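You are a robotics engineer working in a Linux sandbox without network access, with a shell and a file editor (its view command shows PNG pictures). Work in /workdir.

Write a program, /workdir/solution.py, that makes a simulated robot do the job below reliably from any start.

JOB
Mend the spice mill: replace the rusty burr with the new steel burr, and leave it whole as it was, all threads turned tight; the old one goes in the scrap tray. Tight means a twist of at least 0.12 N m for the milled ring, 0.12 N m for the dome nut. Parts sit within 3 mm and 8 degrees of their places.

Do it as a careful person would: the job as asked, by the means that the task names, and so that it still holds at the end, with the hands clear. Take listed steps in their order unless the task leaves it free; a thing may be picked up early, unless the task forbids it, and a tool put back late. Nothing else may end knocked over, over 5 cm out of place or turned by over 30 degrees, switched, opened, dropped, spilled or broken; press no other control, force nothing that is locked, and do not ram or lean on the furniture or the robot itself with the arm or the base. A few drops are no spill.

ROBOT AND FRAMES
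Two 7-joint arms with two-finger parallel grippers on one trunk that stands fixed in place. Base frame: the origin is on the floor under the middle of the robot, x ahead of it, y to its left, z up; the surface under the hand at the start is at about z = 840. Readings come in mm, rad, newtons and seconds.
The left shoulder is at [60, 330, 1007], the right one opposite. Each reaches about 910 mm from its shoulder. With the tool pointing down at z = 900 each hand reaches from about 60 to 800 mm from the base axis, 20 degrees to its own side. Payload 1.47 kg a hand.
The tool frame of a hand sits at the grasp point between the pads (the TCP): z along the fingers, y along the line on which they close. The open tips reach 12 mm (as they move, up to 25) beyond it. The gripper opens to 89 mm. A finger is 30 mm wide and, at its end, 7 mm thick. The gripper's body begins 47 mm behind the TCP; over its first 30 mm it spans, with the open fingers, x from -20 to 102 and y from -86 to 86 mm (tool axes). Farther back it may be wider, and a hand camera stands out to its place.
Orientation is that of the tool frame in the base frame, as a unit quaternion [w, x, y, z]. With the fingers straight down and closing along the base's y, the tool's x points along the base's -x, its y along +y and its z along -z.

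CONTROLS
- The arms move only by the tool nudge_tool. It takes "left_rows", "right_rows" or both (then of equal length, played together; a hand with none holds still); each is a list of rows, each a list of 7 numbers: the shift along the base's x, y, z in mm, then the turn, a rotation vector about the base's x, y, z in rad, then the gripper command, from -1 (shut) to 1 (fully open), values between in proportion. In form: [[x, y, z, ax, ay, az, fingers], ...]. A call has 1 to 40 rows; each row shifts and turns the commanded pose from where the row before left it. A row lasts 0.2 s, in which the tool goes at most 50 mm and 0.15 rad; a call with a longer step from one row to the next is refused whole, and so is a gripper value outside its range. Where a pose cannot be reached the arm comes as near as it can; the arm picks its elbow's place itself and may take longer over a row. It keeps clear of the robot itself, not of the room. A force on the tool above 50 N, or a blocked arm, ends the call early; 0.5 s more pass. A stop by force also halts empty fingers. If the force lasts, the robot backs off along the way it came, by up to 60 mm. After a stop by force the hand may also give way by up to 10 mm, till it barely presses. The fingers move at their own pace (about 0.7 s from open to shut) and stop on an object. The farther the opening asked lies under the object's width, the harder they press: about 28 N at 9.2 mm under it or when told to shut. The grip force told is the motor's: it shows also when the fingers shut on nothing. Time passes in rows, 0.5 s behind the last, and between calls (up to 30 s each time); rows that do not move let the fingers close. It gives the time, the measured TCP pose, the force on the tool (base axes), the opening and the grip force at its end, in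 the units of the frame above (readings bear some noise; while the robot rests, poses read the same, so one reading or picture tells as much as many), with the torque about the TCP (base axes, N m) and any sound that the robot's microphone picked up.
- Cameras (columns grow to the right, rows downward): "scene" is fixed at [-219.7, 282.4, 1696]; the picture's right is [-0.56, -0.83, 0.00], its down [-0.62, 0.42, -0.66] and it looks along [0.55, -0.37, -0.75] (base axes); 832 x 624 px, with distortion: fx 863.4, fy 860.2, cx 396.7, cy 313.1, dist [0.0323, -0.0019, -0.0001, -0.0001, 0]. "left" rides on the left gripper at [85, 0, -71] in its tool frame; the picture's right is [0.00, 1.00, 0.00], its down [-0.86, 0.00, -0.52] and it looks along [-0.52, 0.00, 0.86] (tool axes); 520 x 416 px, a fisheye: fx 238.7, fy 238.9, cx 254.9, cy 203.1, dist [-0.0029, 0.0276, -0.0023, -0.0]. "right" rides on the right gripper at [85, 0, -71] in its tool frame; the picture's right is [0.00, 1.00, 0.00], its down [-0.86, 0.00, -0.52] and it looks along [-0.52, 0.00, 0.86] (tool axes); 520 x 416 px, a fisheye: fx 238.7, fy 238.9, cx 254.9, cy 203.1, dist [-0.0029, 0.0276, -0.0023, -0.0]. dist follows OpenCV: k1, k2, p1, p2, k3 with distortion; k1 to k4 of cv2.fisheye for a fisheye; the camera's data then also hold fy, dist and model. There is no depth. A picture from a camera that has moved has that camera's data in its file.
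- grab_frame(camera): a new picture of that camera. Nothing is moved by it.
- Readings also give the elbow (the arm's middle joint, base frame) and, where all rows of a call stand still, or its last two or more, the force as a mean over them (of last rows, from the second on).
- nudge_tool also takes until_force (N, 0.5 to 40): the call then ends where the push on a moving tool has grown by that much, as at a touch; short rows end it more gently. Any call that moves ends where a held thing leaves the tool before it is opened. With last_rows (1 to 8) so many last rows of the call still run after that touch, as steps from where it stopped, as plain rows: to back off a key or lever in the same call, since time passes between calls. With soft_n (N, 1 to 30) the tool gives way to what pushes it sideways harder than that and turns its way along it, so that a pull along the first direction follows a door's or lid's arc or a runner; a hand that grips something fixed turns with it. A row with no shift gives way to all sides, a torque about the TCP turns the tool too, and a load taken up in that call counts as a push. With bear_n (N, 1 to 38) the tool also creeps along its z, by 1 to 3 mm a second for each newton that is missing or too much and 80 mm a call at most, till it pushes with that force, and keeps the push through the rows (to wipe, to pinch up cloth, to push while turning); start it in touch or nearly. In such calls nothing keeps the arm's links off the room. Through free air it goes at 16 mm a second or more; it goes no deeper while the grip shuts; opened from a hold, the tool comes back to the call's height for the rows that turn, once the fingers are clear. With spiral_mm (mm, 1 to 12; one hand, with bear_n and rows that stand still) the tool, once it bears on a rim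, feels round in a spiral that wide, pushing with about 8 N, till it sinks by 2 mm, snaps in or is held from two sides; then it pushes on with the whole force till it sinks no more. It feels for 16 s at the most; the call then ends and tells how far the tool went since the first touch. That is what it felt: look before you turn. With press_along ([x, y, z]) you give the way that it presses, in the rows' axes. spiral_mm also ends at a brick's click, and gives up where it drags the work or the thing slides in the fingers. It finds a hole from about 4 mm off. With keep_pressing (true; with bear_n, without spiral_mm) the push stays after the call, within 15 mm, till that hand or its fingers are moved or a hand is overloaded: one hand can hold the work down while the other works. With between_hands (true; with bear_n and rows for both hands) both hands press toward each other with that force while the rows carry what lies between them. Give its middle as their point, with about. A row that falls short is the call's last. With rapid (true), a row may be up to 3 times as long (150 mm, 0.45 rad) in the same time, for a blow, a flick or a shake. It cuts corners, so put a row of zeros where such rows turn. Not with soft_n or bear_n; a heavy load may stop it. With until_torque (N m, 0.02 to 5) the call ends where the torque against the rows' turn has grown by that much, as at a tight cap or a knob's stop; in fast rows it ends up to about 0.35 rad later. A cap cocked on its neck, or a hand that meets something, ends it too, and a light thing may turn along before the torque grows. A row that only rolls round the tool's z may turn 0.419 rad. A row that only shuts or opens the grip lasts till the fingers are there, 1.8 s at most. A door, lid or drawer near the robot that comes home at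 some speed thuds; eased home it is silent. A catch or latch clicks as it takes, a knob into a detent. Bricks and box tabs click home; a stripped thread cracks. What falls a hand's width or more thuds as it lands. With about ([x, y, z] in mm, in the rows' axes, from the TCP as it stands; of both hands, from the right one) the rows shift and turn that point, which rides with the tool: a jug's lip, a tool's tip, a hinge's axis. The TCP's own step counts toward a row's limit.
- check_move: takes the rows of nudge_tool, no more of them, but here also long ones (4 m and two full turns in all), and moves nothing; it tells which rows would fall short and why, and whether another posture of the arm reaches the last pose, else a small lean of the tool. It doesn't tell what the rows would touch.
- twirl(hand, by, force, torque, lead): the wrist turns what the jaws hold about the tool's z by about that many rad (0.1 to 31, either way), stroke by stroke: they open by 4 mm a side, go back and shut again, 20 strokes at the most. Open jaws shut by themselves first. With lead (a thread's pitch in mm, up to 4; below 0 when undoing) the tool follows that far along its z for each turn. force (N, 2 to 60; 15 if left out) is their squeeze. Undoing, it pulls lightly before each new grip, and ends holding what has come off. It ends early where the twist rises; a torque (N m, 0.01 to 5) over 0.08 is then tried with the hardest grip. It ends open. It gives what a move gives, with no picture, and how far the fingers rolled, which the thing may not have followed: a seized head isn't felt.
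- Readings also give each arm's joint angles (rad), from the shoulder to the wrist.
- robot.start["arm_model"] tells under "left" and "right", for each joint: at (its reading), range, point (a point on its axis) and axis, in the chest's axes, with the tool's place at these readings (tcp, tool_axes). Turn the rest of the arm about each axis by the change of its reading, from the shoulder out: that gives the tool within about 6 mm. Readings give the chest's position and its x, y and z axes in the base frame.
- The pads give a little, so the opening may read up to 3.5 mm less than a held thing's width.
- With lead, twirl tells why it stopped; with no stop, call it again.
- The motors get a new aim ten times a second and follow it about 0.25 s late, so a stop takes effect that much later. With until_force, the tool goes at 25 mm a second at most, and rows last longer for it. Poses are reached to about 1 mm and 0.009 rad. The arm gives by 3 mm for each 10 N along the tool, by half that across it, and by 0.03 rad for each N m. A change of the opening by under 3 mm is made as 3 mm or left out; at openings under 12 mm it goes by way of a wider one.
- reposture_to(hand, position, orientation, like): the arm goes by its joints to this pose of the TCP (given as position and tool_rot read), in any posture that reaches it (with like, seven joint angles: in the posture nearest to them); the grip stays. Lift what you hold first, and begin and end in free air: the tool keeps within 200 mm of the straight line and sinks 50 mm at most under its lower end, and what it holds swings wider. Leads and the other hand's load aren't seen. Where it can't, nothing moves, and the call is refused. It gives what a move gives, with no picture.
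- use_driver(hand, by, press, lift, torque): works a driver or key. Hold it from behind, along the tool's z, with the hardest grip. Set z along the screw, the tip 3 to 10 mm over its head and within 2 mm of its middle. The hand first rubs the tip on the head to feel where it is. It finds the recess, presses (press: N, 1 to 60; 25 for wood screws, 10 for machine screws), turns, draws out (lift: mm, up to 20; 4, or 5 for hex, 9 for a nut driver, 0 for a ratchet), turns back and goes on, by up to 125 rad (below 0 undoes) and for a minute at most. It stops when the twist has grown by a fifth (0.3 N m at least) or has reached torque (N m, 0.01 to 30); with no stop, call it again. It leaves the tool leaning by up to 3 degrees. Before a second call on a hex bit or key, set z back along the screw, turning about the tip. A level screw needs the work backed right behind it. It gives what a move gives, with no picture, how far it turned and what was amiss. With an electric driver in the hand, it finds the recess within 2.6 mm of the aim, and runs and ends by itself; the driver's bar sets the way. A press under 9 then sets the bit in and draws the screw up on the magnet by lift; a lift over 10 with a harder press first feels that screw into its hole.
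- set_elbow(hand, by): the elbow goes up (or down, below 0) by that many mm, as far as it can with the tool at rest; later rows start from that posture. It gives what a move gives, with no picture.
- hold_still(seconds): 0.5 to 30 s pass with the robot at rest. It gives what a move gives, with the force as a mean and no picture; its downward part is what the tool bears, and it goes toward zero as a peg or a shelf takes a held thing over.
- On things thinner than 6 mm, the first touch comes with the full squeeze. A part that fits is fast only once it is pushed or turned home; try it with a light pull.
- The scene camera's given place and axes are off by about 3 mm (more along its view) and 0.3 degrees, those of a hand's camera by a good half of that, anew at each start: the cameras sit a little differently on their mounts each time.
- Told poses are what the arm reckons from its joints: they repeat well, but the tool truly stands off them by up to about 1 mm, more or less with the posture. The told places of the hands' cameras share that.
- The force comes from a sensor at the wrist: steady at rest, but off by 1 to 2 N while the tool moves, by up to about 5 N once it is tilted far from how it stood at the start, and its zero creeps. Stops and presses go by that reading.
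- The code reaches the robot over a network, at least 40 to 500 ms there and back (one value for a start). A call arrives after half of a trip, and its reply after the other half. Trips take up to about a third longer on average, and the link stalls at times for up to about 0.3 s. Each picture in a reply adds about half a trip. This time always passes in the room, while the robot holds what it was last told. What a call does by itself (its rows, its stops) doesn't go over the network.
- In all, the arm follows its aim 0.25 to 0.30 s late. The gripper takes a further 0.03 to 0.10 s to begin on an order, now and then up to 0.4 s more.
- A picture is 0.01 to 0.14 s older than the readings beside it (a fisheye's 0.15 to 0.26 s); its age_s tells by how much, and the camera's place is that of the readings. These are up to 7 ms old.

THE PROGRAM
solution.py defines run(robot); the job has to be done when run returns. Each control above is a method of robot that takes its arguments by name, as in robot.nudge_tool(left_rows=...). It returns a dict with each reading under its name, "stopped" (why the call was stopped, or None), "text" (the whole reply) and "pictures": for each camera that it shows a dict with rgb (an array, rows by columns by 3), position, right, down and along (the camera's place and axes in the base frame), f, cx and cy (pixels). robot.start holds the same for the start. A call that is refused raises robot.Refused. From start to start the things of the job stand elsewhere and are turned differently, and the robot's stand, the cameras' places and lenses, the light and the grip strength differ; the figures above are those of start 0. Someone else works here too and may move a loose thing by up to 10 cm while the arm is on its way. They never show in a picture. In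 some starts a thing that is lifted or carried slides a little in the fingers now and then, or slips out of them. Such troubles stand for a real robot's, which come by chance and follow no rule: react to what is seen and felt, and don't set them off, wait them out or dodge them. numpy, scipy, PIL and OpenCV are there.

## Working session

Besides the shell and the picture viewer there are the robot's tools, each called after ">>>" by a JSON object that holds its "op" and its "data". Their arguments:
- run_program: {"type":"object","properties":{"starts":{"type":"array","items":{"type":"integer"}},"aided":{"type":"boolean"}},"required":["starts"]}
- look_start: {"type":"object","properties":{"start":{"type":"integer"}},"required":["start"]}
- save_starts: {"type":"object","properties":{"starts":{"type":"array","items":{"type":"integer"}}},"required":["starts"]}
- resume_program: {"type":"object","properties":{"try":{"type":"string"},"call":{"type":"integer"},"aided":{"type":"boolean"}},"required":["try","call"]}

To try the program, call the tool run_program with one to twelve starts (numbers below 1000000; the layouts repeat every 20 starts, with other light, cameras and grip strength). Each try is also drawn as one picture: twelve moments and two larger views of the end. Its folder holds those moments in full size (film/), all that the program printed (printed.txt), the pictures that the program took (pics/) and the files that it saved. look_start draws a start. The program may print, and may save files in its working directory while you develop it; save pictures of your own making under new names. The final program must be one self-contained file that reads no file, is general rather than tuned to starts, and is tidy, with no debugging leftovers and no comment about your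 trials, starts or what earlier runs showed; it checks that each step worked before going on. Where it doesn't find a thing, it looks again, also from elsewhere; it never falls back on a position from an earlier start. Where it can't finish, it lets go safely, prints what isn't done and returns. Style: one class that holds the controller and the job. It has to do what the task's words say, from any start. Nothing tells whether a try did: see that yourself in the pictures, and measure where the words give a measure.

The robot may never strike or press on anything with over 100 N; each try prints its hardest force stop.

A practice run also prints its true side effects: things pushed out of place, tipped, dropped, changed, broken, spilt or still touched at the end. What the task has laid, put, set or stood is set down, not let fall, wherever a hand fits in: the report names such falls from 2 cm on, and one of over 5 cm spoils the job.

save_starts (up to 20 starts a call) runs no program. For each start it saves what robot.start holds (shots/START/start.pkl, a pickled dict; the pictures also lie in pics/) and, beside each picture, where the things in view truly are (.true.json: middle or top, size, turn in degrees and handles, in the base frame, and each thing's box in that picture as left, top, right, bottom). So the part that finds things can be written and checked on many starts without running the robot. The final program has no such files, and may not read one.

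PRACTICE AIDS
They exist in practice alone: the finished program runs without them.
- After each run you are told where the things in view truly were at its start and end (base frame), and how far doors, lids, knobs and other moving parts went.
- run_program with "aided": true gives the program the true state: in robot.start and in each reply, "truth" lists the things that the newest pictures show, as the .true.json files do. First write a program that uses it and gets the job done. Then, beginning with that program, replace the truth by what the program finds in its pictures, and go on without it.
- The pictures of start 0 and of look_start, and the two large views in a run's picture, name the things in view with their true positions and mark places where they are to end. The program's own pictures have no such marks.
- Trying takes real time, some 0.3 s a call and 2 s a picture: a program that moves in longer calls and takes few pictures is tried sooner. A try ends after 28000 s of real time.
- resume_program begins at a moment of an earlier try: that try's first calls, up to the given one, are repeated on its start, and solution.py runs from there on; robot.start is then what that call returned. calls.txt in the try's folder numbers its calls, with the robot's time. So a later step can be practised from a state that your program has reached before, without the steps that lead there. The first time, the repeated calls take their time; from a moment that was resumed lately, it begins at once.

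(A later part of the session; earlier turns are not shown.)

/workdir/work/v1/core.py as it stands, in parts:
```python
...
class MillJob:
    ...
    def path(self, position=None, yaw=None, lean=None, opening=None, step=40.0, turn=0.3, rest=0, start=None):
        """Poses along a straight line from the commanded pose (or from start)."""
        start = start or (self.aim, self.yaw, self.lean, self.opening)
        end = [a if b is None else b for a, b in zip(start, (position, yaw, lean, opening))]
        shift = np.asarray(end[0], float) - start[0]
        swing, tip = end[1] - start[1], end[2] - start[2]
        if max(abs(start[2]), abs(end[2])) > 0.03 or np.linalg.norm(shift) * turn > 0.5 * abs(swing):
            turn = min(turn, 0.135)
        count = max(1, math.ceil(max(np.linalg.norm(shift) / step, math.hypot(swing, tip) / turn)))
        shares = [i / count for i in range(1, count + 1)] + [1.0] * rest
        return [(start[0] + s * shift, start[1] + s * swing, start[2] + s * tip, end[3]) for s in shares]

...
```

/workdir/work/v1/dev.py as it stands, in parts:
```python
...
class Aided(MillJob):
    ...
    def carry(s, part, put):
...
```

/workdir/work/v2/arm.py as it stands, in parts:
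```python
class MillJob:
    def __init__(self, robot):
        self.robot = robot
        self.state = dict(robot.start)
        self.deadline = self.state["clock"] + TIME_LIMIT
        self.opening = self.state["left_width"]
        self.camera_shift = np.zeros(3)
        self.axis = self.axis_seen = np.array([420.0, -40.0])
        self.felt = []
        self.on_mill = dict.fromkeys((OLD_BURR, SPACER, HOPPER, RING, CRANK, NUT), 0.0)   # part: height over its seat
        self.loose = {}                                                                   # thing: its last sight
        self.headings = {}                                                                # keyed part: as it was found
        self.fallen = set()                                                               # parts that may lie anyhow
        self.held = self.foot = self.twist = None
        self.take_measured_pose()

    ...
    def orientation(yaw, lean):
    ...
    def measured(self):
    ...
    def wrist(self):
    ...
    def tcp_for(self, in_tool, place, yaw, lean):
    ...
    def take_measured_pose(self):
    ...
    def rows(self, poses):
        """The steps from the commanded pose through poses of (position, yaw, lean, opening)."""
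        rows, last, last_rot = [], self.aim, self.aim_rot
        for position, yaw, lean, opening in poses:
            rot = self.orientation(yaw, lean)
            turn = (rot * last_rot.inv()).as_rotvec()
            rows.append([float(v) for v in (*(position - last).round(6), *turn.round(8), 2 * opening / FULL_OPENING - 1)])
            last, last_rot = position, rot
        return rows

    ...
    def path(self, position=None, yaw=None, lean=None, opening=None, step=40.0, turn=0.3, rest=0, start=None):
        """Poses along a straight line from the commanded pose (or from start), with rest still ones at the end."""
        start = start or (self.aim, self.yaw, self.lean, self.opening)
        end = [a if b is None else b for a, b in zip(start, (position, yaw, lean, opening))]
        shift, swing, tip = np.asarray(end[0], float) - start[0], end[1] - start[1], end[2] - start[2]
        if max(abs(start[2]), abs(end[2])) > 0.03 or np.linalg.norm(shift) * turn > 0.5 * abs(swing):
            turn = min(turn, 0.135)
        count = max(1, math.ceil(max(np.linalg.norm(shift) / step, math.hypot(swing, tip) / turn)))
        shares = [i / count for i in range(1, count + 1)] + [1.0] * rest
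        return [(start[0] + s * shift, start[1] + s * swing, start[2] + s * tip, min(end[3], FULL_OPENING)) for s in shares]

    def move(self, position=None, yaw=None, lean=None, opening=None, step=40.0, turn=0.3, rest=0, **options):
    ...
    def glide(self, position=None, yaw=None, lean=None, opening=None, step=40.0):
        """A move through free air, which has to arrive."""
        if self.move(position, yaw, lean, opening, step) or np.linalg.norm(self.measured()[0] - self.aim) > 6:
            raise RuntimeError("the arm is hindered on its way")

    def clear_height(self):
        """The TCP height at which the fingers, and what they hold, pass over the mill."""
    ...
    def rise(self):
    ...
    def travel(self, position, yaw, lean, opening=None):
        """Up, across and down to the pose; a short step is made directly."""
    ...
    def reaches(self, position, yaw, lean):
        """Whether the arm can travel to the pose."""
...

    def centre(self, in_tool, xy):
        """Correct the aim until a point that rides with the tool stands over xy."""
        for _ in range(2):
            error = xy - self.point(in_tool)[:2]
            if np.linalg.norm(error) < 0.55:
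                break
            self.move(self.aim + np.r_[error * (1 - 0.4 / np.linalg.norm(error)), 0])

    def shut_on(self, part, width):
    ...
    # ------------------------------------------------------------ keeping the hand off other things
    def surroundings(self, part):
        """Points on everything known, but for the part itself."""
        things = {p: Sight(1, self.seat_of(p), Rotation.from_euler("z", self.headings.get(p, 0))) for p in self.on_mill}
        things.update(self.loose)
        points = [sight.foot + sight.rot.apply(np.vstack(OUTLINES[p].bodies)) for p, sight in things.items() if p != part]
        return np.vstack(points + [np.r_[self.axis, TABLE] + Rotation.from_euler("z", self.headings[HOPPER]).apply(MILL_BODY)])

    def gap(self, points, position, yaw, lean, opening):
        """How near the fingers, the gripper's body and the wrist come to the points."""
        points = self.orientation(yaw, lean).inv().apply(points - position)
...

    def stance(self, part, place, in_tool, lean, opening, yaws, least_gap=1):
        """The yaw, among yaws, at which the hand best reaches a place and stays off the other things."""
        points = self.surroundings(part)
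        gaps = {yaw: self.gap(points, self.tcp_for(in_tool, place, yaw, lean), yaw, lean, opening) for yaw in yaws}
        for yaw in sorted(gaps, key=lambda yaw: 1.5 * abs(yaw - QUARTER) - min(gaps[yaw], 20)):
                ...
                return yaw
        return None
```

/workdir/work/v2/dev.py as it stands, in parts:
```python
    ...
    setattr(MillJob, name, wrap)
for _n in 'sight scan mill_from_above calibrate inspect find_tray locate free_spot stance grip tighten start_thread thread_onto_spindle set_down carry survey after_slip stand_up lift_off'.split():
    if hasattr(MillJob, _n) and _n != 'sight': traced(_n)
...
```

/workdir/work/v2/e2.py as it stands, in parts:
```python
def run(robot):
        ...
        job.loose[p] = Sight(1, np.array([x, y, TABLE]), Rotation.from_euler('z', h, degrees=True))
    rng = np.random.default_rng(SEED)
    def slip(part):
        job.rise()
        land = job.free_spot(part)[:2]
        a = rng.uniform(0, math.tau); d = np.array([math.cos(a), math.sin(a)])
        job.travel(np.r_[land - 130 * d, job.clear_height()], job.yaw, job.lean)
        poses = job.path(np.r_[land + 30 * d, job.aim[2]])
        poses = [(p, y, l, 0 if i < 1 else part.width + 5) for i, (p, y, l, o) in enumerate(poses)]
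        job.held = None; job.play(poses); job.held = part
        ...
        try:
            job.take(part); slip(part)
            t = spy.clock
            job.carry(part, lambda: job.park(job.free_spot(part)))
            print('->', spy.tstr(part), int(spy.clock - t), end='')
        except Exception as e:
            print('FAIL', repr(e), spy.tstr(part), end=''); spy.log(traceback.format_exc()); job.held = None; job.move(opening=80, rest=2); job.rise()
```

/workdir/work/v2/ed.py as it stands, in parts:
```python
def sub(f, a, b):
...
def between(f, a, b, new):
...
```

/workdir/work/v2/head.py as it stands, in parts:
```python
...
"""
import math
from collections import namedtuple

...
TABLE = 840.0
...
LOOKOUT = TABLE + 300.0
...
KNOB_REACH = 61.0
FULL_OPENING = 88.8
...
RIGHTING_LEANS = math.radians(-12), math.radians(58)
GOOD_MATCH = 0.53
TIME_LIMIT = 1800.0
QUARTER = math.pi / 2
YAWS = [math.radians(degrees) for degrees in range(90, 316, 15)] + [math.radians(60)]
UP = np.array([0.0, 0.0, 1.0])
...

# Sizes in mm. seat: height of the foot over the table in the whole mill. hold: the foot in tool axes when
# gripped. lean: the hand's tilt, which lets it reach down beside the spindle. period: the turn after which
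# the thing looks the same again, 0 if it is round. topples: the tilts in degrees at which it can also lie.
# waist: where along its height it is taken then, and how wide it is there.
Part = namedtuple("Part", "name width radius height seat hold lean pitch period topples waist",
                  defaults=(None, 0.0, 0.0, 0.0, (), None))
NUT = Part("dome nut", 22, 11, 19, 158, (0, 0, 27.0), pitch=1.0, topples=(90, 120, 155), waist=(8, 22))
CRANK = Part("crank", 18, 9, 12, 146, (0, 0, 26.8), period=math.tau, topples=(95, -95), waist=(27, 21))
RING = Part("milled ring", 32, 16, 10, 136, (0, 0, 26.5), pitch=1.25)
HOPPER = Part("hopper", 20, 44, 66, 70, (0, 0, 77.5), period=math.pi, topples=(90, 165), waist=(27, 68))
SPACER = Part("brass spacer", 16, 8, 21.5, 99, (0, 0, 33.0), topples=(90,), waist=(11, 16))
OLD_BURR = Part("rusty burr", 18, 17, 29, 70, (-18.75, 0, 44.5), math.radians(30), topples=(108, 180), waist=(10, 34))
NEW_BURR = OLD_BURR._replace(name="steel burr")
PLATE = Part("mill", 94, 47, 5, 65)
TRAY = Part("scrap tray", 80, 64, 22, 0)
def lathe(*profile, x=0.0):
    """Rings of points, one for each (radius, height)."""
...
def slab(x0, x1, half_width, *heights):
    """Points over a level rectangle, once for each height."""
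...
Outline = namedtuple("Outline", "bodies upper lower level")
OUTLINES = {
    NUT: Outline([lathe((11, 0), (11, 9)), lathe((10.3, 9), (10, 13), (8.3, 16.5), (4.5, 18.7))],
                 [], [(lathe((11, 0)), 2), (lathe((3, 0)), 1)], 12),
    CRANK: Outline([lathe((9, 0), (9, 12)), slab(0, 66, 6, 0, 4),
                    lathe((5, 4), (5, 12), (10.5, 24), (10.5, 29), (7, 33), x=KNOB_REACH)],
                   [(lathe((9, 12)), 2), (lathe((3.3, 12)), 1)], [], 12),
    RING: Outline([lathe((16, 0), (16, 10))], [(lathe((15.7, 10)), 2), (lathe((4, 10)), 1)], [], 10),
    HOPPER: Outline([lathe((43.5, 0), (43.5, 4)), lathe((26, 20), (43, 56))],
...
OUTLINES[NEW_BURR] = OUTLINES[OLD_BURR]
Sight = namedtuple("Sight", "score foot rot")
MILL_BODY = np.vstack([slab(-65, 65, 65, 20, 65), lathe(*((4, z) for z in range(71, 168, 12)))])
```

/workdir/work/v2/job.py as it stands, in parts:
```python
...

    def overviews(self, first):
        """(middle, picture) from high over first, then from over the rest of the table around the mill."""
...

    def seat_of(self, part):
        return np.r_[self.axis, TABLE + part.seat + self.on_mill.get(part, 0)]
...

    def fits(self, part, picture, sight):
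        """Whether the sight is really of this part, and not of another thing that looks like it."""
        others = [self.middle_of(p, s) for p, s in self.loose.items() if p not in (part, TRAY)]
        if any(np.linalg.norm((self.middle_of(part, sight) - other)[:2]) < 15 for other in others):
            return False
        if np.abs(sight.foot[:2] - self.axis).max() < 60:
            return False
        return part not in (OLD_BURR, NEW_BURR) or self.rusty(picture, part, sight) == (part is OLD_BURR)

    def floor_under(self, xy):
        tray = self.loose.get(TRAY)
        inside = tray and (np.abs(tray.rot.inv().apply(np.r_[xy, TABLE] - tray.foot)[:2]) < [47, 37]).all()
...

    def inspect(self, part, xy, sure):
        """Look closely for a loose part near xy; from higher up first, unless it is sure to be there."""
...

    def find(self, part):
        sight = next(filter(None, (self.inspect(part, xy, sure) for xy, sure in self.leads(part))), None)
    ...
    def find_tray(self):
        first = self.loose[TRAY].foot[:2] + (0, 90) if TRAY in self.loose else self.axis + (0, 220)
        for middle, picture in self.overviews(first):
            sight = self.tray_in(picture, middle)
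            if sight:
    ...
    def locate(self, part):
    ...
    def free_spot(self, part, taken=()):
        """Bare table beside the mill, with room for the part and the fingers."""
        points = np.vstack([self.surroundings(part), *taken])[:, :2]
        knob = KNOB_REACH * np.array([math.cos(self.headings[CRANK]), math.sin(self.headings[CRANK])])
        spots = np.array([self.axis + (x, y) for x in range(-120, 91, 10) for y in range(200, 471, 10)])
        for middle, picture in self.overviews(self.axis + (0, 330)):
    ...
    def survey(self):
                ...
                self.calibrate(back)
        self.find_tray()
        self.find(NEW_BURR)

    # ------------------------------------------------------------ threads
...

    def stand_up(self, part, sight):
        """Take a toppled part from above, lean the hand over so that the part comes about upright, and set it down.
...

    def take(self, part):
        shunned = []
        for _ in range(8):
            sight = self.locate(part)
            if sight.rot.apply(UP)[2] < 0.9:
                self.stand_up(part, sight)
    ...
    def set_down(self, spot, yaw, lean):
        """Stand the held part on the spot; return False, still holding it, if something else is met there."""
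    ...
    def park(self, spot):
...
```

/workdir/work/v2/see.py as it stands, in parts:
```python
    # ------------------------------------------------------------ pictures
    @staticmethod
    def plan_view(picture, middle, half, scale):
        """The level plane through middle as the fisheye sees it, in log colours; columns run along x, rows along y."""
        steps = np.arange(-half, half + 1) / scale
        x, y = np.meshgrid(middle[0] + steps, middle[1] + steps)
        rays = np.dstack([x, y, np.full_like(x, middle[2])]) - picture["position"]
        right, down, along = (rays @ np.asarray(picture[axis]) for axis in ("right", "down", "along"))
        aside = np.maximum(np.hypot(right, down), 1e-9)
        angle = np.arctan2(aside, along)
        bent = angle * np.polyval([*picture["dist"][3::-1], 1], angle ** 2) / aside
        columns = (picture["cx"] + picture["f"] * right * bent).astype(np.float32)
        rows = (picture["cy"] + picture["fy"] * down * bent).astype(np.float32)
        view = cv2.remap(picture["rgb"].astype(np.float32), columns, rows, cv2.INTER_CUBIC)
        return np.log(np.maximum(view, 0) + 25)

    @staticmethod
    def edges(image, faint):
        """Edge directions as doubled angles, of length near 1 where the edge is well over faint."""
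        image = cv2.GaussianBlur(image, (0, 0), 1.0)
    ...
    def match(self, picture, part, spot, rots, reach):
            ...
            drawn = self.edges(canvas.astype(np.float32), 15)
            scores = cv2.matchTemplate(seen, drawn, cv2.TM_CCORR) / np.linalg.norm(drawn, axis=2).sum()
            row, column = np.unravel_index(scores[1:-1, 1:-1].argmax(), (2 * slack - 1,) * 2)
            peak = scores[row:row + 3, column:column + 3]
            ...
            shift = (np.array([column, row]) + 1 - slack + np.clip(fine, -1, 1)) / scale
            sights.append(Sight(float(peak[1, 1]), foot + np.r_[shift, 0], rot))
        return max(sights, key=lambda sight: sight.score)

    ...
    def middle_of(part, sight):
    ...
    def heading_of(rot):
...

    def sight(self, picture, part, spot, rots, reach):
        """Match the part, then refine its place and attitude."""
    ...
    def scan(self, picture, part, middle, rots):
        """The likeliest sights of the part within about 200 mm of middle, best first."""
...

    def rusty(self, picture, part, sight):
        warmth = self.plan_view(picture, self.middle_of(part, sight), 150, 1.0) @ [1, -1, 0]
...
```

```bash
cd /workdir/work/v2; python - <<'EOF'
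from ed import *
between('head.py','# Sizes in mm.','NEW_BURR =','''# Sizes in mm. seat: height of the foot over the table in the whole mill. hold: the foot in tool axes when
# gripped. lean: the hand's tilt, which lets it reach down beside the spindle. period: the turn after which
# the thing looks the same again, 0 if it is round. topples: the (roll, pitch) in degrees at which it can lie.
Part = namedtuple("Part", "name width radius height seat hold lean pitch period topples",
                  defaults=(None, 0.0, 0.0, 0.0, ()))
NUT = Part("dome nut", 22, 11, 19, 158, (0, 0, 27.0), pitch=1.0, topples=((90, 0), (120, 0), (156, 0)))
CRANK = Part("crank", 18, 9, 12, 146, (0, 0, 26.8), period=math.tau, topples=((90, 0), (-90, 0), (180, -18)))
RING = Part("milled ring", 32, 16, 10, 136, (0, 0, 26.5), pitch=1.25)
HOPPER = Part("hopper", 20, 44, 66, 70, (0, 0, 77.5), period=math.pi)
SPACER = Part("brass spacer", 16, 8, 21.5, 99, (0, 0, 33.0), topples=((90, 0),))
OLD_BURR = Part("rusty burr", 18, 17, 29, 70, (-18.75, 0, 44.5), math.radians(30), topples=((107, 0), (180, 0)))
''')
between('head.py','    CRANK: Outline(','    RING: Outline(','''    CRANK: Outline([lathe((9, 0), (9, 12)), slab(0, 66, 6, 0, 4), KNOB],
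                   [(KNOB, 2), (lathe((9, 12)), 2), (lathe((3.3, 12)), 1)],
                   [(slab(0, 66, 6, 0, 4), 2), (lathe((9, 0)), 2), (lathe((3.3, 0)), 1)], 12),
''')
sub('head.py','''OUTLINES = {
''','''KNOB = lathe((5, 4), (5, 12), (10.5, 24), (10.5, 29), (7, 33), x=KNOB_REACH)
OUTLINES = {
''')
sub('head.py','Sight = namedtuple("Sight", "score foot rot")','''# score: the share of the outline that lies on edges. evidence: the same, but it grows with the outline's length.
Sight = namedtuple("Sight", "score foot rot evidence", defaults=(0.0,))''')
sub('head.py','GOOD_MATCH = 0.53\n','FAIR_MATCH = 0.42\nGOOD_MATCH = 0.53\n')
sub('head.py','import math\n','import contextlib\nimport math\n')

# ---- arm
sub('arm.py','''        self.felt = []
''','''        self.felt = []
        self.posture = self.state["left_joint angles"]
        self.lookouts = self.lookouts_around(self.axis)
        self.first_views = {}                                                             # lookout: its first picture
''')
sub('arm.py','''            rows.append([float(v) for v in (*(position - last).round(6), *turn.round(8), 2 * opening / FULL_OPENING - 1)])
''','''            fingers = min(2 * opening / FULL_OPENING - 1, 1)
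            rows.append([float(v) for v in (*(position - last).round(6), *turn.round(8), fingers)])
''')
sub('arm.py','start[2] + s * tip, min(end[3], FULL_OPENING)) for s in shares]','start[2] + s * tip, end[3]) for s in shares]')
sub('arm.py','''        if self.move(position, yaw, lean, opening, step) or np.linalg.norm(self.measured()[0] - self.aim) > 6:
''','''        stopped = self.move(position, yaw, lean, opening, min(step, 25) if self.held else step)
        if stopped or np.linalg.norm(self.measured()[0] - self.aim) > 6:
''')
sub('arm.py','''    def centre(self''','''    def unwind(self):
        """The elbow wanders as the hand goes round: bring it back to its first posture, high over the table."""
        if abs(self.state["left_joint angles"][0] - self.posture[0]) > 0.7:
            self.travel(np.r_[self.lookouts[0], LOOKOUT], QUARTER, 0)
            with contextlib.suppress(self.robot.Refused):
                self.state.update(self.robot.reposture_to(
                    hand="left", position=self.state["left_position"], orientation=self.state["left_tool_rot"],
                    like=[*self.posture[:6], self.wrist()]))
            self.take_measured_pose()

    def centre(self''')
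between('arm.py','    def surroundings(','    def gap(','''    def surroundings(self, part):
        """Points on everything known but the part itself, thing by thing."""
        things = {p: Sight(1, self.seat_of(p), Rotation.from_euler("z", self.headings.get(p, 0))) for p in self.on_mill}
        things.update(self.loose)
        body = np.r_[self.axis, TABLE] + Rotation.from_euler("z", self.headings[HOPPER]).apply(MILL_BODY)
        return [body] + [self.points_of(p, sight) for p, sight in things.items() if p != part]

''')
sub('arm.py','        points = self.surroundings(part)\n','        points = np.vstack(self.surroundings(part))\n')

# ---- see
sub('see.py','''            scores = cv2.matchTemplate(seen, drawn, cv2.TM_CCORR) / np.linalg.norm(drawn, axis=2).sum()
''','''            length = np.linalg.norm(drawn, axis=2).sum()
            scores = cv2.matchTemplate(seen, drawn, cv2.TM_CCORR) / length
''')
sub('see.py','''            sights.append(Sight(float(peak[1, 1]), foot + np.r_[shift, 0], rot))
''','''            sights.append(Sight(peak[1, 1], foot + np.r_[shift, 0], rot, peak[1, 1] * math.sqrt(length / scale ** 2)))
''')
between('see.py','    @staticmethod\n    def attitudes','    def sight(','''    @staticmethod
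    def points_of(part, sight):
        return sight.foot + sight.rot.apply(np.vstack(OUTLINES[part].bodies))

    @staticmethod
    def attitudes(part, step, tilts=(0, 0)):
        """The part standing, or lying with those tilts, at headings that are step degrees apart."""
        span = math.degrees(part.period) if tilts in ((0, 0), (180, 0)) else 360
        return [Rotation.from_euler("xyz", [*tilts, heading], degrees=True) for heading in np.arange(0, span or 1, step)]

''')
sub('see.py','''    def rusty(''','''    def news_in(self, picture, first_picture, middle, known):
        """The places that show most edges which the first picture lacked, leaving out the known things."""
        def sharpness(of):
            view = cv2.GaussianBlur(self.plan_view(of, np.r_[middle, TABLE + 5], 220, 1.0), (0, 0), 1.0)
            return cv2.morphologyEx(view, cv2.MORPH_GRADIENT, np.ones((3, 3))).max(2)

        news = np.clip(sharpness(picture) - cv2.dilate(sharpness(first_picture), np.ones((5, 5))) - 0.05, 0, 0.1)
        eye, hidden = picture["position"], np.zeros(news.shape, np.uint8)
        for rays in (points - eye for points in known):
            corners = eye[:2] - middle + 220 + rays[:, :2] * (TABLE + 5 - eye[2]) / rays[:, 2:]
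            cv2.fillConvexPoly(hidden, cv2.convexHull(corners.astype(np.int32)), 1)
        news = cv2.GaussianBlur(news * (1 - cv2.dilate(hidden, np.ones((11, 11)))), (0, 0), 10)
        peaks = np.argwhere((news == cv2.dilate(news, np.ones((41, 41)))) & (news > 0.008))
        return [middle + peak[::-1] - 220 for peak in sorted(peaks, key=lambda peak: -news[tuple(peak)])]

    def rusty(''')

# ---- job
between('job.py','    def overviews(','    def seat_of(','''    @staticmethod
    def lookouts_around(axis):
        return [axis + (x, y) for x in (-20, -110, 90) for y in (130, 350, -90)]

    def overviews(self, near):
        """(middle, picture) from high over the table: the main lookouts, then the others, each nearest first."""
        order = sorted(range(len(self.lookouts)), key=lambda i: (i > 2, np.linalg.norm(self.lookouts[i] - near)))
        for middle in [near] * bool(self.held) + [self.lookouts[i] for i in order]:
            position, lean = np.r_[middle, self.clear_height() if self.held else LOOKOUT], self.lean if self.held else 0
            yaw = next((yaw for yaw in (QUARTER, math.pi) if self.reaches(position, yaw, lean)), None)
            if yaw:
                self.travel(position, yaw, lean, None if self.held else FULL_OPENING)
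                picture = self.picture()
                if not self.held:
                    self.first_views.setdefault(tuple(middle), picture)
                yield middle, picture

''')
between('job.py','    def fits(','    def floor_under(','''    def fits(self, part, picture, sight):
        """Whether the sight is really of this part, and not of another thing that looks like it."""
        middle = self.middle_of(part, sight)[:2]
        for other, place in self.loose.items():
            if other not in (part, TRAY) and np.linalg.norm(middle - self.middle_of(other, place)[:2]) < other.radius + 4:
                return False
        if np.abs(middle - self.axis).max() < 60:
            return False
        return part not in (OLD_BURR, NEW_BURR) or self.rusty(picture, part, sight) == (part is OLD_BURR)

''')
between('job.py','    def inspect(','    def find(','''    def peer_at(self, part, spot, close):
        """A picture of the spot from as near as the hand safely gets, or None."""
        for lean, height in [(0, 65)] * close + [(0, 130), (OLD_BURR.lean, 130), (0, 200)]:
            distance = (0, 0, part.height + height)
            yaw = self.stance(part, spot, distance, lean, FULL_OPENING, YAWS, least_gap=10)
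            if yaw:
                self.travel(self.tcp_for(distance, spot, yaw, lean), yaw, lean, FULL_OPENING)
                return self.picture()
        return None

    def inspect(self, part, xy, sure):
        """Look closely for a loose part near xy; from higher up first, unless it is sure to be there."""
        for _ in range(4):
            spot = self.floor_under(xy)
            picture = self.peer_at(part, spot, sure)
            if picture is None:
                return None
            ways = [self.attitudes(part, 8)] + [self.attitudes(part, 15, tilts) for tilts in part.topples * (part in self.fallen)]
            sights = [self.sight(picture, part, spot, rots, 45 if part is CRANK else 25) for rots in ways]
            sight = max(sights, key=lambda sight: sight.evidence)
            if sight.score < (GOOD_MATCH if sure else FAIR_MATCH) or not self.fits(part, picture, sight):
                return None
            xy, last = self.middle_of(part, sight)[:2], xy
            if sure and np.linalg.norm(xy - last) < 6:
                return sight
            sure = True
        return None

    def leads(self, part):
        """Places where a loose part may be, and whether it was left just there."""
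        near = self.axis + (0, 130)
        if part in self.loose:
            near = self.middle_of(part, self.loose[part])[:2]
            yield near, part not in self.fallen
            self.fallen.add(part)
        for middle, picture in self.overviews(near):
            for xy in self.news_in(picture, self.first_views[tuple(middle)], middle, self.surroundings(part))[:3]:
                yield xy, False
            sights = self.scan(picture, part, np.r_[middle, TABLE], self.attitudes(part, 12))
            for sight in [s for s in sights if s.score > FAIR_MATCH and self.fits(part, picture, s)][:2]:
                yield self.middle_of(part, sight)[:2], False

''')
sub('job.py','points = np.vstack([self.surroundings(part), *taken])[:, :2]','points = np.vstack([*self.surroundings(part), *taken])[:, :2]')
sub('job.py','for x in range(-120, 91, 10)','for x in range(-80, 131, 10)')
sub('job.py','''        self.find_tray()
        self.find(NEW_BURR)
''','''        self.lookouts = self.lookouts_around(self.axis)
        next(self.overviews(self.axis), None)
        self.find_tray()
        self.find(NEW_BURR)
''')
sub('job.py','''        first = self.loose[TRAY].foot[:2] + (0, 90) if TRAY in self.loose else self.axis + (0, 220)
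        for middle, picture in self.overviews(first):
''','''        near = self.loose[TRAY].foot[:2] + (0, 90) if TRAY in self.loose else self.axis + (0, 130)
        for middle, picture in self.overviews(near):
''')
between('job.py','    def stand_up(','    def take(','''    def righting_grip(self, part, sight):
        """How to take a toppled part: (tcp, yaw, lean, the lean to set it down with, its width).

        A part whose foot points where the wrist cannot turn is only laid down another way round."""
        points, axis = self.points_of(part, sight), sight.rot.apply(UP)
        upside_down = axis[2] < -0.94
        foot_end = self.heading_of(sight.rot) + QUARTER if upside_down else math.atan2(-axis[1], -axis[0])
        other_way = RIGHTING_LEANS if upside_down or part is SPACER else (0, 0)
        for yaw, (lean, last_lean) in (foot_end % math.tau, RIGHTING_LEANS), ((foot_end + math.pi) % math.tau, other_way):
            local = self.orientation(yaw, 0).inv().apply(points)
            middle = self.orientation(yaw, 0).apply(local.min(0) + local.max(0)) / 2
            tcp, width = self.floor_under(middle[:2]) + 28.6 * UP, np.ptp(local[:, 1])
            if last_lean:                   # the part has to stick out beyond the fingers, to meet the table first
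                down = self.orientation(yaw, lean - last_lean).apply(UP)
                tcp[:2] -= max(0, 28.5 - ((points - tcp) @ down).max()) * down[:2] / (down[:2] @ down[:2])
            if 0.7 < yaw < 5.6 and self.stance(part, tcp, (0, 0, 0), lean, width + 14, [yaw]):
                return tcp, yaw, lean, last_lean, width
        raise RuntimeError(f"the {part.name} lies where the hand cannot take it")

    def stand_up(self, part, sight):
        """Take a toppled part from above, lean the hand over so that the part comes about upright, and set it down."""
        spot = self.free_spot(part)
        self.unwind()
        tcp, yaw, lean, last_lean, width = self.righting_grip(part, sight)
        self.fallen.add(part)
        self.travel(tcp + 40 * UP, yaw, lean, width + 14)
        if self.move(tcp, step=5, until_force=6) or not self.shut_on(part, width):
            self.move(opening=width + 14, rest=1)
            return
        position, rot = self.measured()
        points = rot.inv().apply(self.points_of(part, sight) - position) * [1, 0, 1]
        self.foot, self.twist = points[self.orientation(0, last_lean).apply(points)[:, 2].argmin()], 0
        del self.loose[part]
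        self.glide(self.aim + 20 * UP, step=8)
        yaw = self.stance(part, spot, self.foot, last_lean, width + 14, YAWS if last_lean else [QUARTER])
        if yaw is None or not self.set_down(spot, yaw, last_lean):
            raise RuntimeError(f"there is no room to stand the {part.name} up")

''')
sub('job.py','''            sight = self.locate(part)
            if sight.rot''','''            self.unwind()
            sight = self.locate(part)
            if sight.rot''')
sub('dev.py',"after_slip stand_up lift_off'","after_slip stand_up lift_off news_in'")
sub('e2.py',"    rng = np","    job.posture = [1.185, -0.398, -0.457, 1.682, -0.176, 1.813, -2.426]; job.lookouts = job.lookouts_around(job.axis); job.unwind()\n    for _ in zip(range(3), job.overviews(job.axis)): pass\n    rng = np")
sub('e2.py',"        job.rise()\n        land = job.free_spot(part)[:2]\n","        job.rise()\n")
sub('e2.py',"def slip(part):","def slip(part, land):")
sub('e2.py',"job.take(part); slip(part)","land = job.free_spot(part)[:2]; job.take(part); slip(part, land)")
sub('e2.py',"job.aim[2]])\n","job.aim[2]], step=25)\n")
sub('e2.py',"land - 130 * d","land - 80 * d")
sub('e2.py',"job.carry(part, lambda: job.park(job.free_spot(part)))","job.carry(part, lambda: job.park(np.r_[land, TABLE]))")
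sub('e2.py',"job.held = None; job.move(opening=80, rest=2); job.rise()","job.held = None; job.take_measured_pose(); job.move(opening=80, rest=2); job.rise()")
EOF
echo "SEED=2; SEQ=[NUT,SPACER,NEW_BURR,CRANK,NUT,SPACER,CRANK,RING,HOPPER]" > e2p.py; sh build.sh dev.py e2.py e2p.py
```

```text
1009 /workdir/solution.py
```

>>> {"op": "resume_program", "data": {"try": "020_start25", "call": 222, "aided": true}}

```text
start 25: the program ran to its end; ended at 889 s after 490 calls; force stops 0; side effects: sm hopper was dropped, not set down; sm burr was dropped, not set down; sm setter was dropped, not set down; picture: runs/025_start25/film.png
truly, at the start (base frame, mm): new steel burr middle [303.0, 122.0, 854.0], turned -179.0 degrees; brass spacer middle [370.0, -80.0, 950.0], turned -90.0 degrees; mill hopper middle [370.0, -80.0, 943.0], turned -90.0 degrees; mill crank middle [370.0, -113.0, 1002.0], turned -90.0 degrees; milled ring middle [370.0, -80.0, 981.0], turned -90.0 degrees; dome nut middle [370.0, -80.0, 1007.0], turned -90.0 degrees; rusty burr middle [370.0, -80.0, 924.0], turned -90.0 degrees; scrap top [420.0, 90.0, 844.0], turned -90.0 degrees; spice mill base middle [370.0, -80.0, 923.0], turned -90.0 degrees; scrap tray middle [420.0, 90.0, 851.0], turned -90.0 degrees; walnut middle [602.0, 52.0, 857.0], turned -166.0 degrees; spice mill leaflet middle [313.0, -372.0, 840.0], turned -89.0 degrees; walnut middle [630.0, 103.0, 857.0], turned 86.0 degrees; nut bowl middle [630.0, 70.0, 859.0], turned 90.0 degrees; walnut middle [645.0, 61.0, 859.0], turned -31.0 degrees; orange half middle [600.0, 335.0, 871.0], turned 90.0 degrees
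truly, at the end (base frame, mm): new steel burr middle [278.0, 255.0, 853.0], turned -67.0 degrees; brass spacer middle [371.0, 163.0, 848.0], turned -138.0 degrees; mill hopper middle [500.0, 239.0, 873.0], turned -102.0 degrees; mill crank middle [250.0, 218.0, 856.0], turned -89.0 degrees; milled ring middle [373.0, 248.0, 856.0], turned -122.0 degrees; dome nut middle [562.0, 114.0, 851.0], turned 75.0 degrees; rusty burr middle [421.0, 90.0, 858.0], turned -90.0 degrees; scrap top [420.0, 90.0, 844.0], turned -90.0 degrees; orange half middle [600.0, 335.0, 871.0], turned 90.0 degrees; scrap tray middle [420.0, 90.0, 851.0], turned -90.0 degrees; fruit board middle [600.0, 380.0, 847.0], turned 94.0 degrees; walnut middle [631.0, 98.0, 858.0], turned 90.0 degrees; orange half middle [600.0, 425.0, 871.0], turned 90.0 degrees; walnut middle [603.0, 52.0, 857.0], turned -166.0 degrees; nut bowl middle [630.0, 70.0, 859.0], turned 90.0 degrees; walnut middle [643.0, 65.0, 859.0], turned -27.0 degrees

 dome nut 33 TRUE [539, 123] y132 t156 z835 FAIL RuntimeError('there is no room to stand the dome nut up') TRUE [540, 122] y132 t156 z853
 brass spacer 89 TRUE [371, 163] y-138 t90 z840 FAIL RuntimeError('the brass spacer lies where the hand cannot take it') TRUE [371, 163] y-138 t90 z840
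 steel burr 135 TRUE [278, 255] y-67 t107 z827 FAIL RuntimeError('the steel burr lies where the hand cannot take it') TRUE [278, 255] y-67 t107 z827FAIL RuntimeError('the crank is out of reach') TRUE [250, 218] y-89 t0 z840FAIL RuntimeError('the dome nut lies where the hand cannot take it') TRUE [562, 114] y75 t90 z837FAIL RuntimeError('the brass spacer lies where the hand cannot take it') TRUE [371, 163] y-138 t90 z840FAIL RuntimeError('the crank is out of reach') TRUE [250, 218] y-89 t0 z840
 milled ring 296 TRUE [378, 256] y58 t90 z834 FAIL RuntimeError('the milled ring is not to be seen') TRUE [378, 256] y58 t90 z834
 hopper 466 TRUE [494, 233] y-102 t0 z840 -> TRUE [500, 239] y-102 t0 z840 25
```

```bash
cd /workdir/runs/025_start25; ls pics | wc -l; grep -E "## (stand_up|inspect|after_slip|news_in|set_down|free_spot)|CHECK|-> None" log.txt | sed 's/axis \[[^]]*\]//; s/left hand would fall short//' | cut -c1-210 | head -75
```

```text
144
   ## free_spot dome nut -> [500.  170.1 840. ]  TRUE [359, 199] y2 t0 z840 
   ## inspect dome nut [359. 199.] True -> S(0.76 [358.8 199.  840. ] h0.0 t0)  TRUE [359, 199] y2 t0 z840 
   ## after_slip -> None  TRUE [370, -80] y-90 t0 z840 
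   ## inspect dome nut [497.5 200.8] False -> None  TRUE [539, 123] y132 t156 z835 
   ## news_in pic pic [350.  270.1] -> [[527.  126.1] [527.   50.1]]  TRUE [370, -80] y-90 t0 z840 
   ## inspect dome nut [527.  126.1] False -> S(0.78 [534.6 122.9 858.7] h81.8 t153)  TRUE [539, 123] y132 t156 z835 
   ## free_spot dome nut -> [350.  200.1 840. ]  TRUE [539, 123] y132 t156 z835 
   ## stance dome nut [350.  200.1 840. ] [-19.7   0.   20.9] -> None  TRUE [540, 122] y132 t156 z853 
   ## stand_up RAISED RuntimeError('there is no room to stand the dome nut up')
   ## free_spot brass spacer -> [340.  190.1 840. ]  TRUE [260, 329] y-90 t0 z840 
   ## inspect brass spacer [260. 329.] True -> S(0.77 [260.5 328.6 840. ] h0.0 t0)  TRUE [260, 329] y-90 t0 z840 
   ## after_slip -> None  TRUE [370, -80] y-90 t0 z840 
   ## inspect brass spacer [330.4 218.7] False -> None  TRUE [371, 163] y-138 t90 z840 
   ## news_in pic pic [350.  270.1] -> [[368.  163.1] [570.  114.1]]  TRUE [370, -80] y-90 t0 z840 
   ## inspect brass spacer [368.  163.1] False -> S(0.67 [363.7 169.9 848.8] h45.0 t92)  TRUE [371, 163] y-138 t90 z840 
   ## free_spot brass spacer -> [320.  220.1 840. ]  TRUE [371, 163] y-138 t90 z840 
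   ## stance brass spacer [377.8 155.8 868.6] [0 0 0] -> None  TRUE [371, 163] y-138 t90 z840 
   ## stance brass spacer [364.6 169.  868.6] [0 0 0] -> None  TRUE [371, 163] y-138 t90 z840 
   ## stand_up RAISED RuntimeError('the brass spacer lies where the hand cannot take it')
   ## free_spot steel burr -> [320.  220.1 840. ]  TRUE [303, 122] y-179 t0 z840 
   ## inspect steel burr [303. 122.] True -> S(0.70 [303.2 121.9 840. ] h0.0 t0)  TRUE [303, 122] y-179 t0 z840 
   ## after_slip -> None  TRUE [370, -80] y-90 t0 z840 
   ## inspect steel burr [331.9 186.9] False -> None  TRUE [278, 255] y-67 t107 z827 
   ## news_in pic pic [350.  270.1] -> [[278.  259.1] [570.  114.1] [332.  203.1] [529.   50.1]]  TRUE [370, -80] y-90 t0 z840 
   ## inspect steel burr [278.  259.1] False -> S(0.56 [263.8 258.4 857.2] h75.0 t103)  TRUE [278, 255] y-67 t107 z827 
   ## free_spot steel burr -> [290.  120.1 840. ]  TRUE [278, 255] y-67 t107 z827 
   ## stance steel burr [279.5 254.1 868.6] [0 0 0] -> None  TRUE [278, 255] y-67 t107 z827 
   ## stand_up RAISED RuntimeError('the steel burr lies where the hand cannot take it')
   ## free_spot crank -> [300.  140.1 840. ]  TRUE [250, 218] y-89 t0 z840 
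   ## inspect crank [250. 250.] True -> S(0.66 [248.6 249.  840. ] h-88.7 t0)  TRUE [250, 218] y-89 t0 z840 
   ## stance crank [248.6 249.  840. ] [0 0 26.80] -> None  TRUE [250, 218] y-89 t0 z840 
   ## free_spot dome nut -> [300.  130.1 840. ]  TRUE [562, 114] y75 t90 z837 
   ## news_in pic pic [350.   50.1] -> [[570.  118.1] [ 161.  -169.9] [ 529.  -169.9] [ 213.  -155.9]]  TRUE [370, -80] y-90 t0 z840 
   ## inspect dome nut [570.  118.1] False -> None  TRUE [562, 114] y75 t90 z837 
   ## inspect dome nut [ 161.  -169.9] False -> None  TRUE [562, 114] y75 t90 z837 
197 CHECK reaches<stance<peer_at : row 7, 8 (row 7: the arm is stretched; short by 46.0 mm and 0.0 rad; no clear posture reaches the last pose from here; it does with the tool turned by [-0.192, -0.192, 0.0]
198 CHECK reaches<stance<peer_at : row 7, 8 (row 7: the arm is stretched; short by 47.0 mm and 0.035 rad; no clear posture reaches the last pose from here; it does with the tool turned by [-0.14, -0.227, 0.0
199 CHECK reaches<stance<peer_at : row 7, 8 (row 7: the arm is stretched; short by 47.0 mm and 0.052 rad; no clear posture reaches the last pose from here; it does with the tool turned by [-0.07, -0.244, 0.0
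200 CHECK reaches<stance<peer_at : row 7, 8 (row 7: the arm is stretched; short by 47.0 mm and 0.052 rad; no clear posture reaches the last pose from here; it does with the tool turned by [-0.14, -0.227, 0.0
201 CHECK reaches<stance<peer_at : row 7, 8 (row 7: the arm is stretched; short by 47.0 mm and 0.105 rad; no clear posture reaches the last pose from here; it does with the tool turned by [-0.192, -0.192, 0.
202 CHECK reaches<stance<peer_at : row 7, 8 (row 7: the arm is stretched; short by 46.0 mm and 0.14 rad; no clear posture reaches the last pose from here; it does with the tool turned by [-0.14, -0.227, 0.0]
203 CHECK reaches<stance<peer_at : row 7, 8 (row 7: the arm is stretched; short by 46.0 mm and 0.157 rad; no clear posture reaches the last pose from here; it does with the tool turned by [-0.07, -0.244, 0.0
204 CHECK reaches<stance<peer_at : row 7, 8 (row 7: the arm is stretched; short by 46.0 mm and 0.209 rad; no clear posture reaches the last pose from here; it does with the tool turned by [-0.192, -0.192, 0.
205 CHECK reaches<stance<peer_at : row 7, 8 (row 7: the arm is stretched; short by 45.0 mm and 0.227 rad; another posture of the arm reaches the last pose)
206 CHECK reaches<stance<peer_at : row 7, 8 (row 7: the arm is stretched; short by 45.0 mm and 0.262 rad; another posture of the arm reaches the last pose)
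207 CHECK reaches<stance<peer_at : row 7, 8 (row 7: the arm is stretched; short by 44.0 mm and 0.279 rad; another posture of the arm reaches the last pose)
208 CHECK reaches<stance<peer_at : row 7, 8 (row 7: the arm is stretched; short by 45.0 mm and 0.332 rad; another posture of the arm reaches the last pose)
209 CHECK reaches<stance<peer_at : row 7, 8 (row 7: the arm is stretched; short by 44.0 mm and 0.349 rad; another posture of the arm reaches the last pose)
210 CHECK reaches<stance<peer_at : row 7, 8 (row 7: the arm is stretched; short by 44.0 mm and 0.384 rad; another posture of the arm reaches the last pose)
211 CHECK reaches<stance<peer_at : row 7, 8 (row 7: the arm is stretched; short by 41.0 mm and 0.367 rad; another posture of the arm reaches the last pose)
212 CHECK reaches<stance<peer_at : row 7, 8 (row 7: the arm is stretched; short by 42.0 mm and 0.419 rad; another posture of the arm reaches the last pose)
213 CHECK reaches<stance<peer_at : row 7, 8 (row 7: the arm is stretched; short by 43.0 mm and 0.454 rad; another posture of the arm reaches the last pose)
   ## stance dome nut [ 529.  -169.9  840. ] [0 0 149] -> None  TRUE [562, 114] y75 t90 z837 
   ## inspect dome nut [ 529.  -169.9] False -> None  TRUE [562, 114] y75 t90 z837 
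   ## inspect dome nut [246.9 198.5] False -> S(0.71 [249.9 191.2 858.7] h165.0 t153)  TRUE [562, 114] y75 t90 z837 
   ## free_spot dome nut -> [290.  130.1 840. ]  TRUE [562, 114] y75 t90 z837 
   ## stance dome nut [253.8 205.8 868.6] [0 0 0] -> None  TRUE [562, 114] y75 t90 z837 
   ## stance dome nut [250.6 193.6 868.6] [0 0 0] -> None  TRUE [562, 114] y75 t90 z837 
   ## stand_up RAISED RuntimeError('the dome nut lies where the hand cannot take it')
   ## free_spot brass spacer -> [300.  120.1 840. ]  TRUE [371, 163] y-138 t90 z840 
   ## inspect brass spacer [371.3 162.3] True -> None  TRUE [371, 163] y-138 t90 z840 
   ## news_in pic pic [350.  270.1] -> [[369.  163.1] [570.  114.1]]  TRUE [370, -80] y-90 t0 z840 
   ## inspect brass spacer [369.  163.1] False -> S(0.71 [379.5 154.6 848. ] h-135.0 t84)  TRUE [371, 163] y-138 t90 z840 
   ## free_spot brass spacer -> [300.  120.1 840. ]  TRUE [371, 163] y-138 t90 z840 
   ## stance brass spacer [364.9 169.3 868.6] [0 0 0] -> None  TRUE [371, 163] y-138 t90 z840 
   ## stance brass spacer [378.5 155.7 868.6] [0 0 0] -> None  TRUE [371, 163] y-138 t90 z840 
   ## stand_up RAISED RuntimeError('the brass spacer lies where the hand cannot take it')
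   ## free_spot crank -> [310.  190.1 840. ]  TRUE [250, 218] y-89 t0 z840 
   ## inspect crank [248.6 249. ] True -> S(0.66 [249.2 248.7 840. ] h-89.5 t0)  TRUE [250, 218] y-89 t0 z840 
   ## stance crank [249.2 248.7 840. ] [0 0 26.80] -> None  TRUE [250, 218] y-89 t0 z840 
   ## free_spot milled ring -> [300.  130.1 840. ]  TRUE [441, 210] y72 t0 z840 
   ## inspect milled ring [441. 210.] True -> S(0.77 [440.6 210.  840. ] h0.0 t0)  TRUE [441, 210] y72 t0 z840 
   ## after_slip -> None  TRUE [370, -80] y-90 t0 z840 
   ## inspect milled ring [325.  146.8] False -> None  TRUE [378, 256] y58 t90 z834 
   ## news_in pic pic [350.   50.1] -> [[570.  118.1] [377.  248.1] [ 527.  -169.9]]  TRUE [370, -80] y-90 t0 z840 
```

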